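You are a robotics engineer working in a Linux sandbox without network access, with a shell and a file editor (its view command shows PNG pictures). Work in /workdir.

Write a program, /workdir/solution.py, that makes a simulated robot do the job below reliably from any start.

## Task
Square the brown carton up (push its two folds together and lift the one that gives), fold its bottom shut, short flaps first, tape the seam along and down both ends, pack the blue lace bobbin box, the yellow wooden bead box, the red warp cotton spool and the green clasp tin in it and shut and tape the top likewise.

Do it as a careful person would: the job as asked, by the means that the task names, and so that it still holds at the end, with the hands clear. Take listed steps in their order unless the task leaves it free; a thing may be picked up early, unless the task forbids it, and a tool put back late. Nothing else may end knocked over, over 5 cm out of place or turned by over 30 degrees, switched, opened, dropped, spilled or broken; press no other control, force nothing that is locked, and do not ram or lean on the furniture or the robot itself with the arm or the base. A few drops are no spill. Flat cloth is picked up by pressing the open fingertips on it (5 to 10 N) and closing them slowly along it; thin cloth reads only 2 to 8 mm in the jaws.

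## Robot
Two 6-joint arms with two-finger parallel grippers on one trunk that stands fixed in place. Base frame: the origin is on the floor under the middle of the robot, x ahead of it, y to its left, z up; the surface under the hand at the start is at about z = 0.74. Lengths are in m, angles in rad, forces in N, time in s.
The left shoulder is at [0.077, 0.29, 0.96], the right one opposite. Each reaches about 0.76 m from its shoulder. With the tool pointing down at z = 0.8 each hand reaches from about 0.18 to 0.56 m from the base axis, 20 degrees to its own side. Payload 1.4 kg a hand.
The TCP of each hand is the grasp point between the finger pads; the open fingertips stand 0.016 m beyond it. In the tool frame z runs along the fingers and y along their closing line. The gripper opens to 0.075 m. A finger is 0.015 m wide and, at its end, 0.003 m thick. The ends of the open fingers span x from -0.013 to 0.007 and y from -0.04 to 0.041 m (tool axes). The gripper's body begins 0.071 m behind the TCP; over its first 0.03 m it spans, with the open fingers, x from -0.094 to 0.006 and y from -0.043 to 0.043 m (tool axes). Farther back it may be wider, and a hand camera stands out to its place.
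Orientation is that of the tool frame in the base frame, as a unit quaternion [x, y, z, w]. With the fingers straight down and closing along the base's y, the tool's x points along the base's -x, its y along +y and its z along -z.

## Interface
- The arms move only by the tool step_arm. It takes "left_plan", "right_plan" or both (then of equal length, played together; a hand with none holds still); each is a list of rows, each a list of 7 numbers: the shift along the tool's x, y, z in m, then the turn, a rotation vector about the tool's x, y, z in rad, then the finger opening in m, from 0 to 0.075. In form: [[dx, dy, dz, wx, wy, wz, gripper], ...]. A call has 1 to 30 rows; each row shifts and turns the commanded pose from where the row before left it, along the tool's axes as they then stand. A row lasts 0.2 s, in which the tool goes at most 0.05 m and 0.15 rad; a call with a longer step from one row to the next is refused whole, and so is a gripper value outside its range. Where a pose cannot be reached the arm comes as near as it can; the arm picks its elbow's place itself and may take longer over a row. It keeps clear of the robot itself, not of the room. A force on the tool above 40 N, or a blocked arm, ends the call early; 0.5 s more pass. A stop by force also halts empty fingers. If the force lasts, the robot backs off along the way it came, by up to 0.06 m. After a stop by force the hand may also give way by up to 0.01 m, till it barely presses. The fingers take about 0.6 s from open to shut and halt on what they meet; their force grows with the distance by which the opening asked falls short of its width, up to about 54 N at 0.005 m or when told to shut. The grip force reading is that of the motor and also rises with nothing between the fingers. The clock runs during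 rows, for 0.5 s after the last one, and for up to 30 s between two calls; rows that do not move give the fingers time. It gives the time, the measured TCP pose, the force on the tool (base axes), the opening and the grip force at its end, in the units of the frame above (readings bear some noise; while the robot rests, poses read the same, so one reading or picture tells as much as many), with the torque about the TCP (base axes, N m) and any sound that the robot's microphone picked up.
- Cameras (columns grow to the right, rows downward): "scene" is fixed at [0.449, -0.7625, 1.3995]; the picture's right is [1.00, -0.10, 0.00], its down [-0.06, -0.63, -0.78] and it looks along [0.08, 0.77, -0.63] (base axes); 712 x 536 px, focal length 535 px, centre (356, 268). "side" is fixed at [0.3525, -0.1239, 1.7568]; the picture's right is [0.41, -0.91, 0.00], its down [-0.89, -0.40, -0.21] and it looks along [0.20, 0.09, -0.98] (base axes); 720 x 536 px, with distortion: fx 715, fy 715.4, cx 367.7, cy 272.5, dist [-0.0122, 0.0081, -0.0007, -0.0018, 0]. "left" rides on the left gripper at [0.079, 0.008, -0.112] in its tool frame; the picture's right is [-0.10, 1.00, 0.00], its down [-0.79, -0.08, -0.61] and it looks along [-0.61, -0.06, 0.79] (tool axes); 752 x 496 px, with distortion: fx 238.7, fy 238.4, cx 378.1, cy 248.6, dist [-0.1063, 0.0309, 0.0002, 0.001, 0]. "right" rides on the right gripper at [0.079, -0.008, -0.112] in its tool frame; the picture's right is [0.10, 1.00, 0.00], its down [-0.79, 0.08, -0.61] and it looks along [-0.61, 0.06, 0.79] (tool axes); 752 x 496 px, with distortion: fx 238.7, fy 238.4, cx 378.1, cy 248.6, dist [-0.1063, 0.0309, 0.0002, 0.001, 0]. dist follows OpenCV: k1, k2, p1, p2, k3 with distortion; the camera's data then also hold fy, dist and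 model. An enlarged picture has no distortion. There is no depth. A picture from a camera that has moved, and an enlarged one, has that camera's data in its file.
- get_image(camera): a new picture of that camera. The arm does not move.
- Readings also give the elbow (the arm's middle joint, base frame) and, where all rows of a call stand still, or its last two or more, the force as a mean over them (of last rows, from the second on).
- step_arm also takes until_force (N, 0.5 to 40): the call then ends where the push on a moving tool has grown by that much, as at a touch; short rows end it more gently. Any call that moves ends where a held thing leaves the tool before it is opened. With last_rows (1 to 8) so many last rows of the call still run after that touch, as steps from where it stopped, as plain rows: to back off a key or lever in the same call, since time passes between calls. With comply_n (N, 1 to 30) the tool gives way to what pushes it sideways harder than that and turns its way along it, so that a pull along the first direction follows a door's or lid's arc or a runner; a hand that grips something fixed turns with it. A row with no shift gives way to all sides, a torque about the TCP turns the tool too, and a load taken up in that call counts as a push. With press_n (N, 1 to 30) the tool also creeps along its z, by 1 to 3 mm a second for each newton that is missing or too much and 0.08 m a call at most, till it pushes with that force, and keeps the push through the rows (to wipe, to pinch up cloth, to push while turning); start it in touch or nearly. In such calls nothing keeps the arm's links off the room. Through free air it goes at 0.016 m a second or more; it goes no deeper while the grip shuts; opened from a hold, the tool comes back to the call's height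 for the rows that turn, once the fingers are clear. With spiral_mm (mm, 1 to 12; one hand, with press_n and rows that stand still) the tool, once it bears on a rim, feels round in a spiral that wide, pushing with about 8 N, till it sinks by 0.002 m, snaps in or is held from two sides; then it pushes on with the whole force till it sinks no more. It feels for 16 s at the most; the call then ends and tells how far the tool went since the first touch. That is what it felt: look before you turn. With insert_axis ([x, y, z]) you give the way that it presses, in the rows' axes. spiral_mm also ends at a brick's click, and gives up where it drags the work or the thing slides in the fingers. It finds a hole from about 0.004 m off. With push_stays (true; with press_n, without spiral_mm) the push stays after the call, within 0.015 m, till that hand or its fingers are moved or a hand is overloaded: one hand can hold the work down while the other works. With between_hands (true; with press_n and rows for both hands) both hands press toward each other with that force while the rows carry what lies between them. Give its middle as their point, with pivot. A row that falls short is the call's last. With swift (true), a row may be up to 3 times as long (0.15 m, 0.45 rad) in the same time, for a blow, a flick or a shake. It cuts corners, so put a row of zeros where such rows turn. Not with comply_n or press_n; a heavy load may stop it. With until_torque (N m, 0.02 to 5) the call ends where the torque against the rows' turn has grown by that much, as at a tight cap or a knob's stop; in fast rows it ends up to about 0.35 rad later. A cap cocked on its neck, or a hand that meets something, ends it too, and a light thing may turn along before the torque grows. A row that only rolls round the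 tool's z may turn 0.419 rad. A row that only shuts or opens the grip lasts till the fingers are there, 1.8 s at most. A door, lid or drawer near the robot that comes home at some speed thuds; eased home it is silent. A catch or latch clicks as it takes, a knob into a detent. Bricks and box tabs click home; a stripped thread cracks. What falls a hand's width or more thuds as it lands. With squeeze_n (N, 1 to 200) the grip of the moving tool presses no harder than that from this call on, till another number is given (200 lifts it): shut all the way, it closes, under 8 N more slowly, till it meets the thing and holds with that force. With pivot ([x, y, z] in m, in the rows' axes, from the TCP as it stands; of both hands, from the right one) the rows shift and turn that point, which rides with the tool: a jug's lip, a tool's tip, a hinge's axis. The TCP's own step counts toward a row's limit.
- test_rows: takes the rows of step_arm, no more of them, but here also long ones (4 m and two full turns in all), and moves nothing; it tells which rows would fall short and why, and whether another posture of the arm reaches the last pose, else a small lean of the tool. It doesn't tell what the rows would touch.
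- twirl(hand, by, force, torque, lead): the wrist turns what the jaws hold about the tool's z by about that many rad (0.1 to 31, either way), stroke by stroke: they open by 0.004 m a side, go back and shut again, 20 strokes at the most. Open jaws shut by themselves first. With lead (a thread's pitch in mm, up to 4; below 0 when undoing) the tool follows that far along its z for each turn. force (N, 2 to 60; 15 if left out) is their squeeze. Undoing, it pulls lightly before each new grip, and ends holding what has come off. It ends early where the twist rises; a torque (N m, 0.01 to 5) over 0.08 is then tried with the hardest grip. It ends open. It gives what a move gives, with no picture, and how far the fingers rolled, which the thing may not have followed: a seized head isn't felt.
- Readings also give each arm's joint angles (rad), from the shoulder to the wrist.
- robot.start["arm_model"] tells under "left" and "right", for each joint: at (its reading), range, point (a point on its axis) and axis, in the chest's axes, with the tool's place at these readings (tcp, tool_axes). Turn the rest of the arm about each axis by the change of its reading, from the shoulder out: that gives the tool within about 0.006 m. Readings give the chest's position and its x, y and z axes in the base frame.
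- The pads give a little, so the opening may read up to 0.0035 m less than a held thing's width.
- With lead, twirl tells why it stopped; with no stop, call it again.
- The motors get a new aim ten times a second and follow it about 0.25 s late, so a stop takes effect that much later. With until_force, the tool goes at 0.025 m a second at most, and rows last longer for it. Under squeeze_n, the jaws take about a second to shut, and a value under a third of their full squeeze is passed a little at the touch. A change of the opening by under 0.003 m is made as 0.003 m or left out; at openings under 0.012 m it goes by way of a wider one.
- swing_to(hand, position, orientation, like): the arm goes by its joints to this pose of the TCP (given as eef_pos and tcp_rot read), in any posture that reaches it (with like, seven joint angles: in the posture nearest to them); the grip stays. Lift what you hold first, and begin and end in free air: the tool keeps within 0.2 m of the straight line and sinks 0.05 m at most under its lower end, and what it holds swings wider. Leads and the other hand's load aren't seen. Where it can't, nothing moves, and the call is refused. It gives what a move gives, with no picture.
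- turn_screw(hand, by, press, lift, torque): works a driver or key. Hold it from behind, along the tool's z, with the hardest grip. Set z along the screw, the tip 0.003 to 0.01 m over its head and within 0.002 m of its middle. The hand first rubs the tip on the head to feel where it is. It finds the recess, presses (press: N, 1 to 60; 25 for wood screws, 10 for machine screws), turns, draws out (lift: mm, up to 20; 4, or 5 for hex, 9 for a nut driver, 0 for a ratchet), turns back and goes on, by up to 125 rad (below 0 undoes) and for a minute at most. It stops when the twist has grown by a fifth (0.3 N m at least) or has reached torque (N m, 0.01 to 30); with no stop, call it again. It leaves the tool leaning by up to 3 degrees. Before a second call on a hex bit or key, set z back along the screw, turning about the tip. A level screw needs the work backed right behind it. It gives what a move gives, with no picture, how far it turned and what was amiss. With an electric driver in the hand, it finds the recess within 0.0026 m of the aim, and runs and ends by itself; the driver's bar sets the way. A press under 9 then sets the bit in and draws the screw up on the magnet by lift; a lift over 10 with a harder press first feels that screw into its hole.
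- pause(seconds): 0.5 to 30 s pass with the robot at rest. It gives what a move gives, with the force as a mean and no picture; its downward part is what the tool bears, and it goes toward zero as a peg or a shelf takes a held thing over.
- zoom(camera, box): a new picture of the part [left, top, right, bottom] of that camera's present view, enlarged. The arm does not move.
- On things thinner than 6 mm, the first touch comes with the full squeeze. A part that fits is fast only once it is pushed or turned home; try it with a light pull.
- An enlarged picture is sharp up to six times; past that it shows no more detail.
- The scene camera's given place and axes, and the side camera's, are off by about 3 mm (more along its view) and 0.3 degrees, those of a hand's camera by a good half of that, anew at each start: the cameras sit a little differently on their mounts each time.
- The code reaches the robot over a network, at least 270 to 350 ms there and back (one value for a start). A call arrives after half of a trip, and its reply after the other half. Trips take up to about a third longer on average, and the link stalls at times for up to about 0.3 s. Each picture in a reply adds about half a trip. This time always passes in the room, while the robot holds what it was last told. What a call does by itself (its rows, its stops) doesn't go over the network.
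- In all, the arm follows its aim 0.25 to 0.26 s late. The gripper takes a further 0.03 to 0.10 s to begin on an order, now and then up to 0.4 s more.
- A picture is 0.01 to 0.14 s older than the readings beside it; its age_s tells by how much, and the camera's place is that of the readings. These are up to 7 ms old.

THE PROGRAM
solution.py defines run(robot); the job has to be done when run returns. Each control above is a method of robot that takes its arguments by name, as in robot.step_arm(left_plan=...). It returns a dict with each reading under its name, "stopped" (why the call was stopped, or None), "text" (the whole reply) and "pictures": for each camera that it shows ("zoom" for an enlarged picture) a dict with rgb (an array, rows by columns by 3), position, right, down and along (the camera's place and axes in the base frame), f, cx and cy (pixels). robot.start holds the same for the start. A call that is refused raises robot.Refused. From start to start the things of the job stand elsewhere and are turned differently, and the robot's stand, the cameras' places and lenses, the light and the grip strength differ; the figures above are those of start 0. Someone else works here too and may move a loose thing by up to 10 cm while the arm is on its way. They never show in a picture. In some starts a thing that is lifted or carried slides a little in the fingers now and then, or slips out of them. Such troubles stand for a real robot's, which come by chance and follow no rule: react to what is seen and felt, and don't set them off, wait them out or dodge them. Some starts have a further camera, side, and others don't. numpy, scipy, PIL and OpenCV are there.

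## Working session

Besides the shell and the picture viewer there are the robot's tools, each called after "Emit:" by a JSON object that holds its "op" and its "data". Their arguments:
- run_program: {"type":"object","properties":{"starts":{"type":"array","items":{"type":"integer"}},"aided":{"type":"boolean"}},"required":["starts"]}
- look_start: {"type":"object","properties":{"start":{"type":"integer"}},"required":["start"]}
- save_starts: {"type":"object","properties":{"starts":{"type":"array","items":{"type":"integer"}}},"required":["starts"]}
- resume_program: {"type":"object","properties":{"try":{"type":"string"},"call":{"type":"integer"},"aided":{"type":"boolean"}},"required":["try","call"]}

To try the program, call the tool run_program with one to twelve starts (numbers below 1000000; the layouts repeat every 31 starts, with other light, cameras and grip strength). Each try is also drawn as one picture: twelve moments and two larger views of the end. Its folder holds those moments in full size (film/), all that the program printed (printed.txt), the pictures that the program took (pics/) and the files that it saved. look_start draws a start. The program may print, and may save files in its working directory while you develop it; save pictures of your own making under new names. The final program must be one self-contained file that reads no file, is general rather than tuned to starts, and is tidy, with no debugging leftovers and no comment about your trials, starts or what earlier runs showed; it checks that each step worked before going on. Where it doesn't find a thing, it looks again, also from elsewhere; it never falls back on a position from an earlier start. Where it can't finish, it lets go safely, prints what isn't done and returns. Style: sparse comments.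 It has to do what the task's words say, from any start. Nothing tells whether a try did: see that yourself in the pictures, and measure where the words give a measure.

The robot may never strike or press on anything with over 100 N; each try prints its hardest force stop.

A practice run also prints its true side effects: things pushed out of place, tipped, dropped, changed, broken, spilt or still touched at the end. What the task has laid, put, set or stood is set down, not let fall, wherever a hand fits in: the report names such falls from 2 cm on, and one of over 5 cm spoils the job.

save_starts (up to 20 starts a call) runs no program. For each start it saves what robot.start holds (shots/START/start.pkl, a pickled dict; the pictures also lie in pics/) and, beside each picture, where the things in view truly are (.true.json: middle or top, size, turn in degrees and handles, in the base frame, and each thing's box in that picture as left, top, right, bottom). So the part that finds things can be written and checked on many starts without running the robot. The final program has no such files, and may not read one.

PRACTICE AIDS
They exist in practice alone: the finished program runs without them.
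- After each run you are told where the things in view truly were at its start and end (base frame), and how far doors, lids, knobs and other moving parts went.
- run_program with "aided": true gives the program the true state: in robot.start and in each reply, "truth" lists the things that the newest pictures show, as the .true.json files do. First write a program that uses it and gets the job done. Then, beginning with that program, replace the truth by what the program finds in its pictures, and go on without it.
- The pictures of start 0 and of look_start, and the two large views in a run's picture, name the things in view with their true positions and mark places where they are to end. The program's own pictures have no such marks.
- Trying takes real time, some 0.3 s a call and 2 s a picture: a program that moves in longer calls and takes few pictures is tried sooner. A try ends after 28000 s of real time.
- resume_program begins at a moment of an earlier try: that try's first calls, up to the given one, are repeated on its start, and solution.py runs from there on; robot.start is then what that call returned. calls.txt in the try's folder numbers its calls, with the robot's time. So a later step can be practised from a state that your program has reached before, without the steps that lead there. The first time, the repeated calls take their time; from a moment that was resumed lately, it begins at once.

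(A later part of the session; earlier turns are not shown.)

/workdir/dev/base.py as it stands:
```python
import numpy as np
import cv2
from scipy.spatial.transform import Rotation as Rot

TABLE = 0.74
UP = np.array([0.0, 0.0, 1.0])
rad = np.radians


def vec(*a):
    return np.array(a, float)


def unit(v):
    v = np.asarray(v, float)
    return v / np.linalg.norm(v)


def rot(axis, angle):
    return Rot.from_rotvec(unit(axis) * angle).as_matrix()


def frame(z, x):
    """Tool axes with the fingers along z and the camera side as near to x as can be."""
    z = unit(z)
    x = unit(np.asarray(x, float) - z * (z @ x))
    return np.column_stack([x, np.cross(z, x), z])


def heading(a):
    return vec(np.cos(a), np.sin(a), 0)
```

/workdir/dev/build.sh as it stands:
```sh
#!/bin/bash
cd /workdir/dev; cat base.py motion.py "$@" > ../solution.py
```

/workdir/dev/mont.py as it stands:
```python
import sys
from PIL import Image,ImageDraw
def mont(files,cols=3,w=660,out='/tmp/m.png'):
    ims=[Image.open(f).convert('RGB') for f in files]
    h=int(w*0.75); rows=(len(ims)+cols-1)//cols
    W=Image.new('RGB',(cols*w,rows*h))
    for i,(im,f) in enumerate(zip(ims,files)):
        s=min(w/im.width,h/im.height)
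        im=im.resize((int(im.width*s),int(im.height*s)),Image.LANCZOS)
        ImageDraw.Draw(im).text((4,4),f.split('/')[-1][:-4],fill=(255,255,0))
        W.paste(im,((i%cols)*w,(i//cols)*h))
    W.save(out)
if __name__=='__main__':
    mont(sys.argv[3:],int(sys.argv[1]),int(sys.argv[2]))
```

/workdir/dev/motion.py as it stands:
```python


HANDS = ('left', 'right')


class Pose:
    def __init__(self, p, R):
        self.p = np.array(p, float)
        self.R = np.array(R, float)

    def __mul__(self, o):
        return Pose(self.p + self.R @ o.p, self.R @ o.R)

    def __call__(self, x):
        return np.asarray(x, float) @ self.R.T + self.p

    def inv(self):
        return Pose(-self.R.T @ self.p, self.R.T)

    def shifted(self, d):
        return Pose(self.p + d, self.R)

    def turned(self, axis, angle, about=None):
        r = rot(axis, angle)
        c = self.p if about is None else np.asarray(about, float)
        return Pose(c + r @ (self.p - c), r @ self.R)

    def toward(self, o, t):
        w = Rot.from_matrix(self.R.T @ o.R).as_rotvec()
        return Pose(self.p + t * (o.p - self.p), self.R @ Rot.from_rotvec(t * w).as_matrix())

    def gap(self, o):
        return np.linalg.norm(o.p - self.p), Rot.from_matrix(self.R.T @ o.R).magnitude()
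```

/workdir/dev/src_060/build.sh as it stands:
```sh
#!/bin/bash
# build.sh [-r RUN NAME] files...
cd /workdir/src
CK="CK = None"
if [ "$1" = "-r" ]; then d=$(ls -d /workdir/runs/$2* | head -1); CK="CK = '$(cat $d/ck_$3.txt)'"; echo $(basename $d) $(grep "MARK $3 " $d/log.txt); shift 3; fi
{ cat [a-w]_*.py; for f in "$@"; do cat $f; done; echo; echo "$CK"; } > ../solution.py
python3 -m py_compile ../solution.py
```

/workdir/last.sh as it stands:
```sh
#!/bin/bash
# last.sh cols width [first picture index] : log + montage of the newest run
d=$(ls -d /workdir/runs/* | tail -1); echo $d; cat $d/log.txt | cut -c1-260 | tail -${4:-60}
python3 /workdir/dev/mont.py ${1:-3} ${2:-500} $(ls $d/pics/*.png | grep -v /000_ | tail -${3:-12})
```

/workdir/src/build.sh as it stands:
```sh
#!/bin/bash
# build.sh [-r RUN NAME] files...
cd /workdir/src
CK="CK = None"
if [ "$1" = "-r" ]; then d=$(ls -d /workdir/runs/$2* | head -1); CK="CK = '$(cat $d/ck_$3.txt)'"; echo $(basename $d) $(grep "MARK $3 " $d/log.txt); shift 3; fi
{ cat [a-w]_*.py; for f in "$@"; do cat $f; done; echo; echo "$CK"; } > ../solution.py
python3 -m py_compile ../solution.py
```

```bash
cd /workdir; ./last.sh 3 480 9 90 | grep -v PIC | cut -c1-150
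```

```text
/workdir/runs/064_start24
#157 t330 l [349 99 1039] e[-2 -0 -1|0 0 -0] F[2 -1 2] o74.9 
#157 t330 r [307 -194 1053] e[2 -0 2|0 -0 -0] F[3 -1 2] o74.9 
   carton [ 0.4365 -0.0981  0.057 ] [  3. 180.   3.  -1.  -2.  -2.  -1.  87.  87.  95.  95.] 0.71 [('left', 100, 159), ('right', 102, 167), ('scene', 
   TRUE  [ 0.4355 -0.1025  0.86  ] 3 bb=90 bt=0 bw=93 fb=90 ft=1 lb=94 lt=0 lw=87 rb=95 rt=-0 rw=87
   stance left [55. 77. 78.] -0.13
   stance right [ 47.  59. -90.] -0.12
#162 t338 l [418 56 840] e[-2 0 1|-0 -0 -0] F[1 1 2] o0.0 
#162 t338 r [435 -251 841] e[0 0 4|-0 -0 0] F[1 -2 2] o0.0 
   carton [ 0.4342 -0.0987  0.0621] [  4. 180.   2.  -0.  -2.  -2.  -2.  87.  87.  95.  95.] 0.65 [('left', 129, 203), ('right', 100, 224), ('scene', 
#167 t344 l [421 15 842] e[8 11 -8|2 -1 4] F[-4 16 5] o0.0 
#167 t344 r [433 -213 839] e[18 -18 -1|-3 -2 -7] F[-0 -12 2] o0.0 
#168 t345 l [417 16 846] e[4 12 -17|3 1 4] F[-2 10 -1] o0.0 
#168 t345 r [435 -212 854] e[19 -17 0|-3 -3 -7] F[2 -10 -3] o0.0 
   BOX [ 0.4365 -0.099   0.869 ] roll -1 left [0.427 0.002 0.863] right [ 0.446 -0.2    0.875]
#170 t348 l [414 17 868] e[3 13 -20|5 1 3] F[-1 10 -3] o0.0 
#170 t348 r [424 -211 878] e[15 -16 -6|-5 -3 -4] F[1 -12 -2] o0.0 
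   BOX [ 0.4375 -0.097   0.8855] roll 25 left [0.432 0.004 0.879] right [ 0.443 -0.198  0.892]
#172 t351 l [412 17 877] e[1 12 -15|5 -0 2] F[-6 12 -1] o0.0 
#172 t351 r [419 -212 886] e[11 -16 -9|-6 -3 -2] F[-3 -9 0] o0.0 
   BOX [ 0.3925 -0.1015  0.843 ] roll -34 left [0.39  0.    0.842] right [ 0.395 -0.203  0.844]
#174 t353 l [413 17 864] e[-1 11 -13|4 -1 1] F[2 10 0] o0.0 
#174 t353 r [418 -212 872] e[6 -16 -11|-6 -3 1] F[-3 -10 1] o0.0 
   BOX [ 0.38   -0.1015  0.8395] roll -55 left [0.38  0.    0.838] right [ 0.38  -0.203  0.841]
#176 t356 l [417 16 833] e[-3 10 -12|4 -1 -0] F[-2 12 1] o0.0 
#176 t356 r [420 -213 839] e[0 -17 -13|-6 -3 3] F[-4 -11 1] o0.0 
   BOX [ 0.3755 -0.1025  0.823 ] roll -77 left [ 0.377 -0.001  0.822] right [ 0.374 -0.204  0.824]
#178 t358 l [416 16 819] e[-4 10 -11|4 -0 -0] F[-4 10 2] o0.0 
#178 t358 r [418 -213 826] e[-1 -17 -11|-6 -2 3] F[-0 -12 0] o0.0 
#179 t361 l [418 54 821] e[-0 0 -0|0 0 -0] F[-5 -1 3] o0.0 
#179 t361 r [417 -251 827] e[0 2 3|0 -0 -0] F[-3 1 1] o0.0 
#180 t367 l [351 97 992] e[-3 0 -2|-0 1 0] F[0 -0 -1] o74.9 
#180 t367 r [308 -194 1006] e[-1 1 2|0 0 0] F[0 0 0] o74.9 
   carton [ 0.4451 -0.0998 -0.0202] [ -1. -90.  -3.  -2.  -3.  -3.  -1.  87.  87.  95.  95.] 0.68 [('left', 132, 178), ('right', 108, 195), ('scene', 
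   carton [ 0.4105 -0.1023 -0.0152] [ -1. 180.  -0.  -1. -12.  -2.   5.  87.  87.  95.  95.] 0.48 [('left', 65, 152), ('right', 46, 142), ('scene', 85
   TRUE  [ 0.375  -0.1015  0.813 ] -1 bb=90 bt=1 bw=93 fb=90 ft=-0 lb=92 lt=0 lw=87 rb=92 rt=-0 rw=87
   stance left [57. 73. 90.] -0.02
   stance right [ 51.  60. -59.] -0.03
#185 t376 l [414 55 818] e[-1 -1 -0|0 -0 0] F[1 -1 2] o0.0 
#185 t376 r [407 -251 818] e[0 2 1|0 -0 0] F[1 -2 3] o0.0 
   carton [ 0.4445 -0.0998 -0.0177] [ -1. -90.  -3.  -2.  -2.  -2.  -1.  87.  87.  95.  95.] 0.66 [('left', 128, 176), ('right', 80, 172), ('scene', 1
#190 t381 l [415 17 821] e[12 13 -8|2 -1 4] F[-1 18 4] o0.0 
#190 t381 r [408 -215 819] e[15 -14 -1|-3 -3 -5] F[-2 -15 -4] o0.0 
#191 t382 l [414 18 827] e[11 14 -15|3 0 5] F[1 12 -4] o0.0 
#191 t382 r [408 -214 832] e[15 -13 -3|-3 -2 -5] F[0 -12 -3] o0.0 
   BOX [ 0.3785 -0.0985  0.8225] roll -88 left [0.38  0.003 0.819] right [ 0.377 -0.2    0.826]
#193 t385 l [417 19 847] e[9 15 -20|5 -0 4] F[-0 10 0] o0.0 
#193 t385 r [409 -213 856] e[10 -12 -7|-4 -2 -3] F[-1 -11 -3] o0.0 
   BOX [ 0.3795 -0.096   0.8315] roll -76 left [0.386 0.005 0.823] right [ 0.373 -0.197  0.84 ]
#195 t387 l [424 19 860] e[6 14 -17|5 -1 3] F[-3 12 -1] o0.0 
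#195 t387 r [419 -213 871] e[7 -12 -8|-5 -2 -1] F[-4 -9 1] o0.0 
   BOX [ 0.387 -0.097  0.837] roll -63 left [0.394 0.004 0.828] right [ 0.38  -0.198  0.846]
#197 t390 l [433 17 856] e[2 12 -15|4 -1 2] F[-4 13 0] o0.0 
#197 t390 r [431 -214 865] e[3 -13 -11|-5 -3 1] F[-4 -11 1] o0.0 
   BOX [ 0.3935 -0.099   0.8345] roll -66 left [0.399 0.002 0.827] right [ 0.388 -0.2    0.842]
#199 t393 l [442 18 837] e[-1 12 -15|5 -1 0] F[-7 12 1] o0.0 
#199 t393 r [444 -214 848] e[-2 -13 -9|-4 -3 2] F[-6 -11 2] o0.0 
   BOX [ 0.398 -0.099  0.829] roll -81 left [0.401 0.002 0.819] right [ 0.395 -0.2    0.839]
#201 t394 l [442 17 825] e[-2 12 -13|4 -1 0] F[-6 13 2] o0.0 
#201 t394 r [443 -214 834] e[-3 -13 -8|-4 -2 3] F[-1 -13 3] o0.0 
#202 t397 l [443 55 826] e[-1 0 -3|0 -0 0] F[-4 -0 0] o0.0 
#202 t397 r [443 -252 834] e[1 1 3|0 -0 -0] F[-2 1 1] o0.0 
#203 t402 l [352 97 974] e[-3 0 -2|-0 1 0] F[2 0 1] o74.9 
#203 t402 r [307 -194 987] e[-1 1 1|0 0 0] F[2 -0 2] o74.9 
   carton [ 0.4193 -0.0946 -0.0194] [ -1.  -0.  -0. -12.   9.   2.   1.  87.  87.  95.  95.] 0.55 [('left', 97, 181), ('right', 98, 214), ('scene', 71
   carton [ 0.4672 -0.0967 -0.0213] [ -1. -90.  -3.  -2.  -3.  -3.  -1.  87.  87.  95.  95.] 0.67 [('left', 129, 187), ('right', 103, 184), ('scene', 
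   TRUE  [ 0.397  -0.0985  0.813 ] -1 bb=90 bt=1 bw=93 fb=90 ft=0 lb=92 lt=0 lw=87 rb=92 rt=-0 rw=87
```

```bash
cd /workdir; ls; wc -l src/*.py; cat build.sh; ls runs 2>/dev/null | tail -5
```

```text
__pycache__
dev
last.sh
logs.sh
pics
runs
shots
solution.py
src
st.py
start0
  117 src/a_base.py
  200 src/b_arm.py
  100 src/c_geo.py
    1 src/cfg.py
  293 src/d_eye.py
  190 src/dev.py
  181 src/e_find.py
  138 src/f_carton.py
  140 src/f_things.py
   65 src/fake.py
   97 src/g_square.py
   74 src/h_fold.py
  107 src/i_tape.py
   71 src/j_turn.py
   63 src/k_pack.py
  122 src/l_job.py
   66 src/lib.py
   16 src/x_job.py
    9 src/x_t.py
   38 src/x_t2.py
 2088 total
061_start28
061_start6
062_start25
063_start25
064_start24cat: build.sh: No such file or directory
```

```bash
cd /workdir/src; cat a_base.py b_arm.py c_geo.py
```

```text
import numpy as np
import cv2
from scipy import ndimage
from scipy.linalg import block_diag
from scipy.optimize import differential_evolution
from scipy.spatial import ConvexHull
from scipy.spatial.transform import Rotation as Rot

TABLE = 0.74
UP = np.array([0.0, 0.0, 1.0])
HANDS = ('left', 'right')
OPEN = 0.075
TIP = 0.016
rad = np.radians


class Trouble(Exception):
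    pass


def vec(*a):
    return np.array(a, float)


def unit(v):
    v = np.asarray(v, float)
    return v / np.linalg.norm(v)


def rot(axis, angle):
    return Rot.from_rotvec(unit(axis) * angle).as_matrix()


def frame(z, x):
    """Tool axes with the fingers along z and the camera side as near to x as can be."""
    z = unit(z)
    x = unit(np.asarray(x, float) - z * (z @ x))
    return np.column_stack([x, np.cross(z, x), z])


def heading(a):
    return vec(np.cos(a), np.sin(a), 0)


def bearing(v):
    return np.arctan2(v[1], v[0])


def wrap(a, period=2 * np.pi):
    return (a + period / 2) % period - period / 2


def mix(a, b, angle):
    return np.cos(angle) * a + np.sin(angle) * b


def cheapest(cost, *bounds):
    found = differential_evolution(lambda x: cost(*x), bounds, popsize=9, maxiter=30, tol=0.02, seed=0, polish=False)
    return found.x, found.fun


class Pose:
    def __init__(self, p, R):
        self.p = np.array(p, float)
        self.R = np.array(R, float)

    def __mul__(self, o):
        return Pose(self.p + self.R @ o.p, self.R @ o.R)

    def __call__(self, x):
        return np.asarray(x, float) @ self.R.T + self.p

    def inv(self):
        return Pose(-self.R.T @ self.p, self.R.T)

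    def shifted(self, d):
        return Pose(self.p + d, self.R)

    def back(self, d):
        return Pose(self.p - d * self.R[:, 2], self.R)

    def turned(self, axis, angle, about=None):
        r = rot(axis, angle)
        c = self.p if about is None else np.asarray(about, float)
        return Pose(c + r @ (self.p - c), r @ self.R)

    def toward(self, o, t):
        w = Rot.from_matrix(self.R.T @ o.R).as_rotvec()
        return Pose(self.p + t * (o.p - self.p), self.R @ Rot.from_rotvec(t * w).as_matrix())

    def gap(self, o):
        return np.linalg.norm(o.p - self.p), Rot.from_matrix(self.R.T @ o.R).magnitude()

    def near(self, o, distance, degrees):
        return (np.array(self.gap(o)) < (distance, rad(degrees))).all()

    @property
    def yaw(self):
        return bearing(self.R[:, 0])


def flat_pose(p, yaw):
    return Pose(p, rot(UP, yaw))


def on_table(x):
    return flat_pose((x[0], x[1], TABLE), x[2])


def numbers(pose):
    return vec(pose.p[0], pose.p[1], pose.yaw)


def tip_pose(tip, z, x):
    return Pose(tip, frame(z, x)).back(TIP)


# ---------------------------------------------------------------- arms

SIDE = {'left': -1, 'right': 1}
UPPER, FORE, CRANK = 0.264, np.hypot(0.245, 0.06), np.arctan2(0.06, 0.245)
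LINK, REACH, OFFSET = 0.074, 0.1663, 0.044
LOW = vec(-2.583, -1.536, 0.035, -1.536, 0.035, -2.059)
HIGH = vec(3.019, 2.059, 3.054, 1.536, 3.107, 2.059)
STIFFNESS = vec(320, 320, 320, 18, 12, 10)
LEVEL = np.array([[0, 0, 1], [0, 1, 0], [-1, 0, 0.0]])


def shoulder(hand):
    return vec(0.06, -0.3 * SIDE[hand], 0.96)


def rot_y(a):
    c, s = np.cos(a), np.sin(a)
    return np.array([[c, 0, s], [0, 1, 0], [-s, 0, c]])


def rot_z(a):
    c, s = np.cos(a), np.sin(a)
    return np.array([[c, -s, 0], [s, c, 0], [0, 0, 1]])


def joints(hand, pose):
    """Joint angles for a tool pose, and how far they are from the nearest limit."""
    s = SIDE[hand]
    w = pose((-OFFSET, 0, -REACH)) - shoulder(hand)
    azimuth = bearing(w)
    local = rot_z(-azimuth) @ pose.R
    z = local[:, 2]
    yaw = np.arcsin(np.clip(z[1], -1, 1))
    pitch = wrap(np.arctan2(-z[2], z[0]) - 1) + 1
    roll = bearing(((rot_y(pitch) @ rot_z(yaw) @ LEVEL).T @ local)[:, 0])
    a, b = np.hypot(w[0], w[1]) - 0.02 - LINK * np.cos(pitch), w[2] + LINK * np.sin(pitch)
    d = np.hypot(a, b)
    bend = np.arccos(np.clip((d * d - UPPER ** 2 - FORE ** 2) / (2 * UPPER * FORE), -1, 0.98))
    lean = np.arctan2(a, b) - np.arctan2(FORE * np.sin(bend), UPPER + FORE * np.cos(bend))
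    q = vec(s * azimuth, lean, bend + CRANK, pitch - lean - bend - CRANK + np.pi / 2, np.pi / 2 - s * yaw, s * roll)
    return q, min((q - LOW).min(), (HIGH - q).min(), 8 * (UPPER + FORE - 0.008 - d))


def chain(hand, q):
    """Elbow, pitch joint, wrist and tool pose for joint angles."""
    s = SIDE[hand]
    pitch = q[1] + q[2] + q[3] - np.pi / 2
    out = heading(s * q[0])
    elbow = shoulder(hand) + 0.02 * out + UPPER * mix(UP, out, q[1])
    knuckle = elbow + FORE * mix(UP, out, q[1] + q[2] - CRANK)
    wrist = knuckle + LINK * mix(out, -UP, pitch)
    R = rot_z(s * q[0]) @ rot_y(pitch) @ rot_z(s * (np.pi / 2 - q[4])) @ LEVEL @ rot_z(s * q[5])
    return elbow, knuckle, wrist, Pose(wrist + R @ (OFFSET, 0, REACH), R)


def tool(hand, q):
    return chain(hand, q)[3]


def margin(hand, poses):
    return min(joints(hand, p)[1] for p in poses)


def eased(hand, pose, room=rad(8)):
    """The pose, pitched about the fingertips as little as it takes to lie well within reach."""
    across = np.cross(UP, pose.p - shoulder(hand))
    options = [pose.turned(across, rad(a), pose((0, 0, TIP))) for a in sorted(range(-60, 61, 2), key=abs)]
    return max(options, key=lambda p: min(joints(hand, p)[1], room))


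def within_reach(hand, pose):
    return pose if joints(hand, pose)[1] > rad(1) else eased(hand, pose, rad(2))


def leaning(hand, pose, force, at=None):
    """The command under which the soft arm, held at pose, pushes with force at a point."""
    q = joints(hand, pose)[0]
    local = pose.inv()(pose((0, 0, TIP)) if at is None else at)
    here = tool(hand, q)(local)
    torque = vec(*[(tool(hand, q + 1e-4 * e)(local) - here) @ force / 1e-4 for e in np.eye(6)])
    return tool(hand, q + torque / STIFFNESS)


def actual(hand, pose, fault):
    """Where a hand truly is, given its reading and its faults: joint zeros, shoulder shift and tool shift."""
    true = tool(hand, joints(hand, pose)[0] + fault[:6])
    return Pose(true(fault[9:]) + fault[6:9], true.R)


def nominal(hand, pose, fault):
    q = joints(hand, Pose(pose(-fault[9:]) - fault[6:9], pose.R))[0] - fault[:6]
    return tool(hand, np.clip(q, np.maximum(LOW + 0.025, vec(-9, -9, CRANK + 0.2, -9, -9, -9)), HIGH - 0.025))


class Arms:
    """Moves the hands by true poses."""

    def __init__(self, robot):
        self.robot = robot
        self.state = robot.start
        self.fault = {h: np.zeros(12) for h in HANDS}
        self.sent = {h: self.reading(h) for h in HANDS}
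        self.cmd = dict(self.sent)
        self.grip = {h: OPEN for h in HANDS}
        self.astray = set()
        self.held = {}
        self.heard = ''

    def reading(self, hand):
        return Pose(self.state[hand + '_eef_pos'], Rot.from_quat(self.state[hand + '_tcp_rot']).as_matrix())

    def read(self, hand):
        return actual(hand, self.reading(hand), self.fault[hand])

    def force(self, hand):
        return np.array(self.state[hand + '_ft_force'])

    def opening(self, hand):
        return self.state[hand + '_opening']

    def correct(self, hand, fault):
        self.fault[hand] = fault
        self.cmd[hand] = actual(hand, self.sent[hand], fault)

    def send(self, track, **options):
        plans = {}
        for h, poses in track.items():
            steps = [a.inv() * b for a, b in zip([self.sent[h]] + poses, poses)]
            plans[h + '_plan'] = [[*map(float, s.p), *map(float, Rot.from_matrix(s.R).as_rotvec()), float(self.grip[h])]
                                  for s in steps]
            self.sent[h] = poses[-1]
        self.state = self.robot.step_arm(**plans, **options)
        stopped = self.state['stopped']
        self.heard += self.state.get('heard') or ''
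        for h in HANDS:
            if stopped or h + ' hand out of reach' in self.state['text']:
                self.sent[h] = self.reading(h)
                self.astray.add(h)
            self.cmd[h] = actual(h, self.sent[h], self.fault[h])
        for h, (name, width, _, _) in list(self.held.items()):
            if self.opening(h) < width - 0.012:
                del self.held[h]
                raise Trouble(f'the {name} slipped from the fingers')
        if stopped:
            raise Trouble(f'an arm was stopped ({stopped})')

    def follow(self, ways, between, step, turn, grip, rest, **options):
        self.grip.update(grip or {})
        for h in grip or {}:
            ways.setdefault(h, [self.cmd[h]])
        track, last = {h: [self.sent[h]] for h in ways}, dict(self.cmd)
        for k in range(max(map(len, ways.values()))):
            goals = {h: within_reach(h, w[min(k, len(w) - 1)]) for h, w in ways.items()}
            legs = {h: between(h, last[h], goals[h]) for h in ways}
            n = 1
            while True:
                rows = {h: track[h][-1:] + [nominal(h, leg(i / n), self.fault[h]) for i in range(1, n + 1)] for h, leg in legs.items()}
                worst = max(max(d / step, a / turn) for r in rows.values() for d, a in map(Pose.gap, r, r[1:]))
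                if worst <= 1.0001:
                    break
                if n > 150:
                    raise Trouble('no smooth way for an arm')
                n = max(n + 1, int(n * worst))
            last = goals
            for h in ways:
                track[h] += rows[h][1:]
        track = {h: t[1:] + t[-1:] * rest for h, t in track.items()}
        for i in range(0, max(map(len, track.values())), 30):
            self.send({h: t[i:i + 30] for h, t in track.items()}, **options)

    @staticmethod
    def ways(left, right):
        return {h: [w] if isinstance(w, Pose) else list(w) for h, w in zip(HANDS, (left, right)) if w is not None}

    def move(self, left=None, right=None, step=0.025, turn=0.12, grip=None, rest=0, **options):
        """Straight legs through the given poses; both hands keep in step."""
        self.follow(self.ways(left, right), lambda h, a, b: lambda t: a.toward(b, t), step, turn, grip, rest, **options)

    def travel(self, left=None, right=None, step=0.048, turn=0.145, grip=None, rest=0, **options):
        """Like move, with each leg even in the joint angles."""
        def between(h, a, b):
            qa, qb = joints(h, a)[0], joints(h, b)[0]
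            return lambda t: a if t == 0 else b if t == 1 else tool(h, qa + t * (qb - qa))
        self.follow(self.ways(left, right), between, step, turn, grip, rest, **options)

    def reset(self, hand):
        """In free air: makes the robot's commanded pose a known one again."""
        pose = self.reading(hand)
        self.state = self.robot.swing_to(hand=hand, position=pose.p.tolist(),
                                         orientation=Rot.from_matrix(pose.R).as_quat().tolist(),
                                         like=list(self.state[hand + '_joint angles']))
        self.sent[hand] = pose
        self.correct(hand, self.fault[hand])
        self.astray.discard(hand)

    def pause(self, seconds):
        self.state = self.robot.pause(seconds=seconds)

    def jaws(self, rest=2, **grip):
        self.move(grip=grip, rest=rest)


# ---------------------------------------------------------------- room for the hands

PLATFORM = flat_pose((-0.03, 0, 0.8), 0), (0.2, 0.43, 0.05)
NOTHING = np.zeros((0, 4))


def hand_balls(opening=0.0):
    """The hand as balls (x, y, z, radius) in the tool frame."""
    balls = []
    for s in (-1, 1):
        y = s * opening / 2
        balls += [(x, y + s * r, z, r) for z, r, xs in ((0.013, 0.002, (0.005, -0.011)), (-0.005, 0.004, (0.003, -0.013)),
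                                                        (-0.025, 0.006, (0.001, -0.022)), (-0.045, 0.007, (0, -0.02, -0.04)),
                                                        (-0.063, 0.008, (-0.001, -0.035, -0.07))) for x in xs]
        balls += [(x, s * 0.031, -0.085, 0.013) for x in (-0.006, -0.044, -0.082)]
    balls += [(x, 0, -0.085, 0.013) for x in (-0.006, -0.082)]
    balls += [(-0.044, 0, z, 0.033) for z in (-0.115, -0.14)] + [(-0.044, 0, -0.17, 0.045)]
    balls += [(0.079, 0, -0.112, 0.02), (0.05, 0, -0.12, 0.008), (0.025, 0, -0.127, 0.008), (0, 0, -0.133, 0.008)]
    return np.array(balls)


def placed(pose, balls):
    return np.column_stack([pose(balls[:, :3]), balls[:, 3]])


def arm_balls(hand, pose, opening=0.0, load=NOTHING):
    elbow, knuckle, wrist, _ = chain(hand, joints(hand, pose)[0])
    links = [(*(knuckle + t * (elbow - knuckle)), 0.042) for t in np.linspace(0, 1, 5)] + [(*(knuckle + wrist) / 2, 0.045)]
    links += [(*(elbow + t * (shoulder(hand) - elbow)), 0.045) for t in (0.2, 0.4, 0.6, 0.8, 1)]
    return np.vstack([placed(pose, hand_balls(opening)), placed(pose, load), links])


def clear_of_box(balls, pose, half):
    d = np.abs(pose.inv()(balls[:, :3])) - half
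    return (np.linalg.norm(np.maximum(d, 0), axis=1) + np.minimum(d.max(axis=1), 0) - balls[:, 3]).min()


def clear_of_balls(a, b):
    return (np.linalg.norm(a[:, None, :3] - b[None, :, :3], axis=2) - a[:, None, 3] - b[None, :, 3]).min()


def clear_of_room(balls, boxes):
    return min([(balls[:, 2] - balls[:, 3]).min() - TABLE] + [clear_of_box(balls, *b) for b in boxes])


def route(hand, start, goal, boxes, other, opening, load):
    """Poses to pass on the way, even in the joint angles, that keep clear of the boxes and the other arm."""
    def room(pose):
        balls = arm_balls(hand, pose, opening, load)
        return min(clear_of_room(balls, boxes), clear_of_balls(balls, other))

    ends = [(p.p, room(p)) for p in (start, goal)]

    def worst(way):
        q = [joints(hand, p)[0] for p in [start] + way]
        found = 1.0
        for a, b in zip(q, q[1:]):
            for t in np.linspace(0, 1, 3 + int(np.abs(b - a).max() / 0.12))[1:]:
                pose = tool(hand, a + t * (b - a))
                need = min([0.035] + [c + 0.25 * np.linalg.norm(pose.p - p) - 0.004 for p, c in ends])
                found = min(found, room(pose) - need)
        return found

    def lifted(pose, up, home):
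        return eased(hand, pose.shifted(up * UP + home * unit((shoulder(hand) - pose.p) * (1, 1, 0))))

    options = [[goal]]
    for up, home in (0.05, 0), (0.1, 0), (0.15, 0.03), (0.2, 0.06), (0.1, 0.1), (0.25, 0.1):
        top = max(start.p[2], goal.p[2]) + up - 0.05
        a, b = [lifted(p, max(top - p.p[2], up / 2), home) for p in (start, goal)]
        middle = lifted(tool(hand, (joints(hand, start)[0] + joints(hand, goal)[0]) / 2), up, home)
        options += [w for w in ([middle, goal], [a, goal], [b, goal], [a, b, goal], [a, middle, b, goal]) if margin(hand, w[:-1]) > 0]
    best, most = None, -1.0
    for way in options:
        found = worst(way)
        if found > most:
            best, most = way, found
        if most >= 0:
            break
    return best, most


def go(A, boxes, grip=None, **goals):
    """Takes the hands through free air to their goals."""
    ways = {}
    for h, goal in goals.items():
        other = HANDS[1 - HANDS.index(h)]
        balls = np.vstack([arm_balls(other, p, A.grip[other], A.load[other]) for p in (A.cmd[other], goals.get(other, A.cmd[other]))])
        ways[h], room = route(h, A.cmd[h], goal, boxes, balls, max(A.grip[h], (grip or {}).get(h, 0)), A.load[h])
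        mine = arm_balls(h, goal, (grip or {}).get(h, A.grip[h]))
        ends = clear_of_room(mine, boxes), clear_of_balls(mine, arm_balls(other, goals.get(other, A.cmd[other]), A.grip[other]))
        if room < -0.003 or ends[0] < 0.008 or ends[1] < 0.03:
            log('   !!route', h, len(ways[h]), round(room, 3), np.round(ends, 3))
    if ways:
        A.travel(**ways, grip=grip)
    for h in A.astray & set(goals):
        A.reset(h)
        A.travel(**{h: goals[h]})
```

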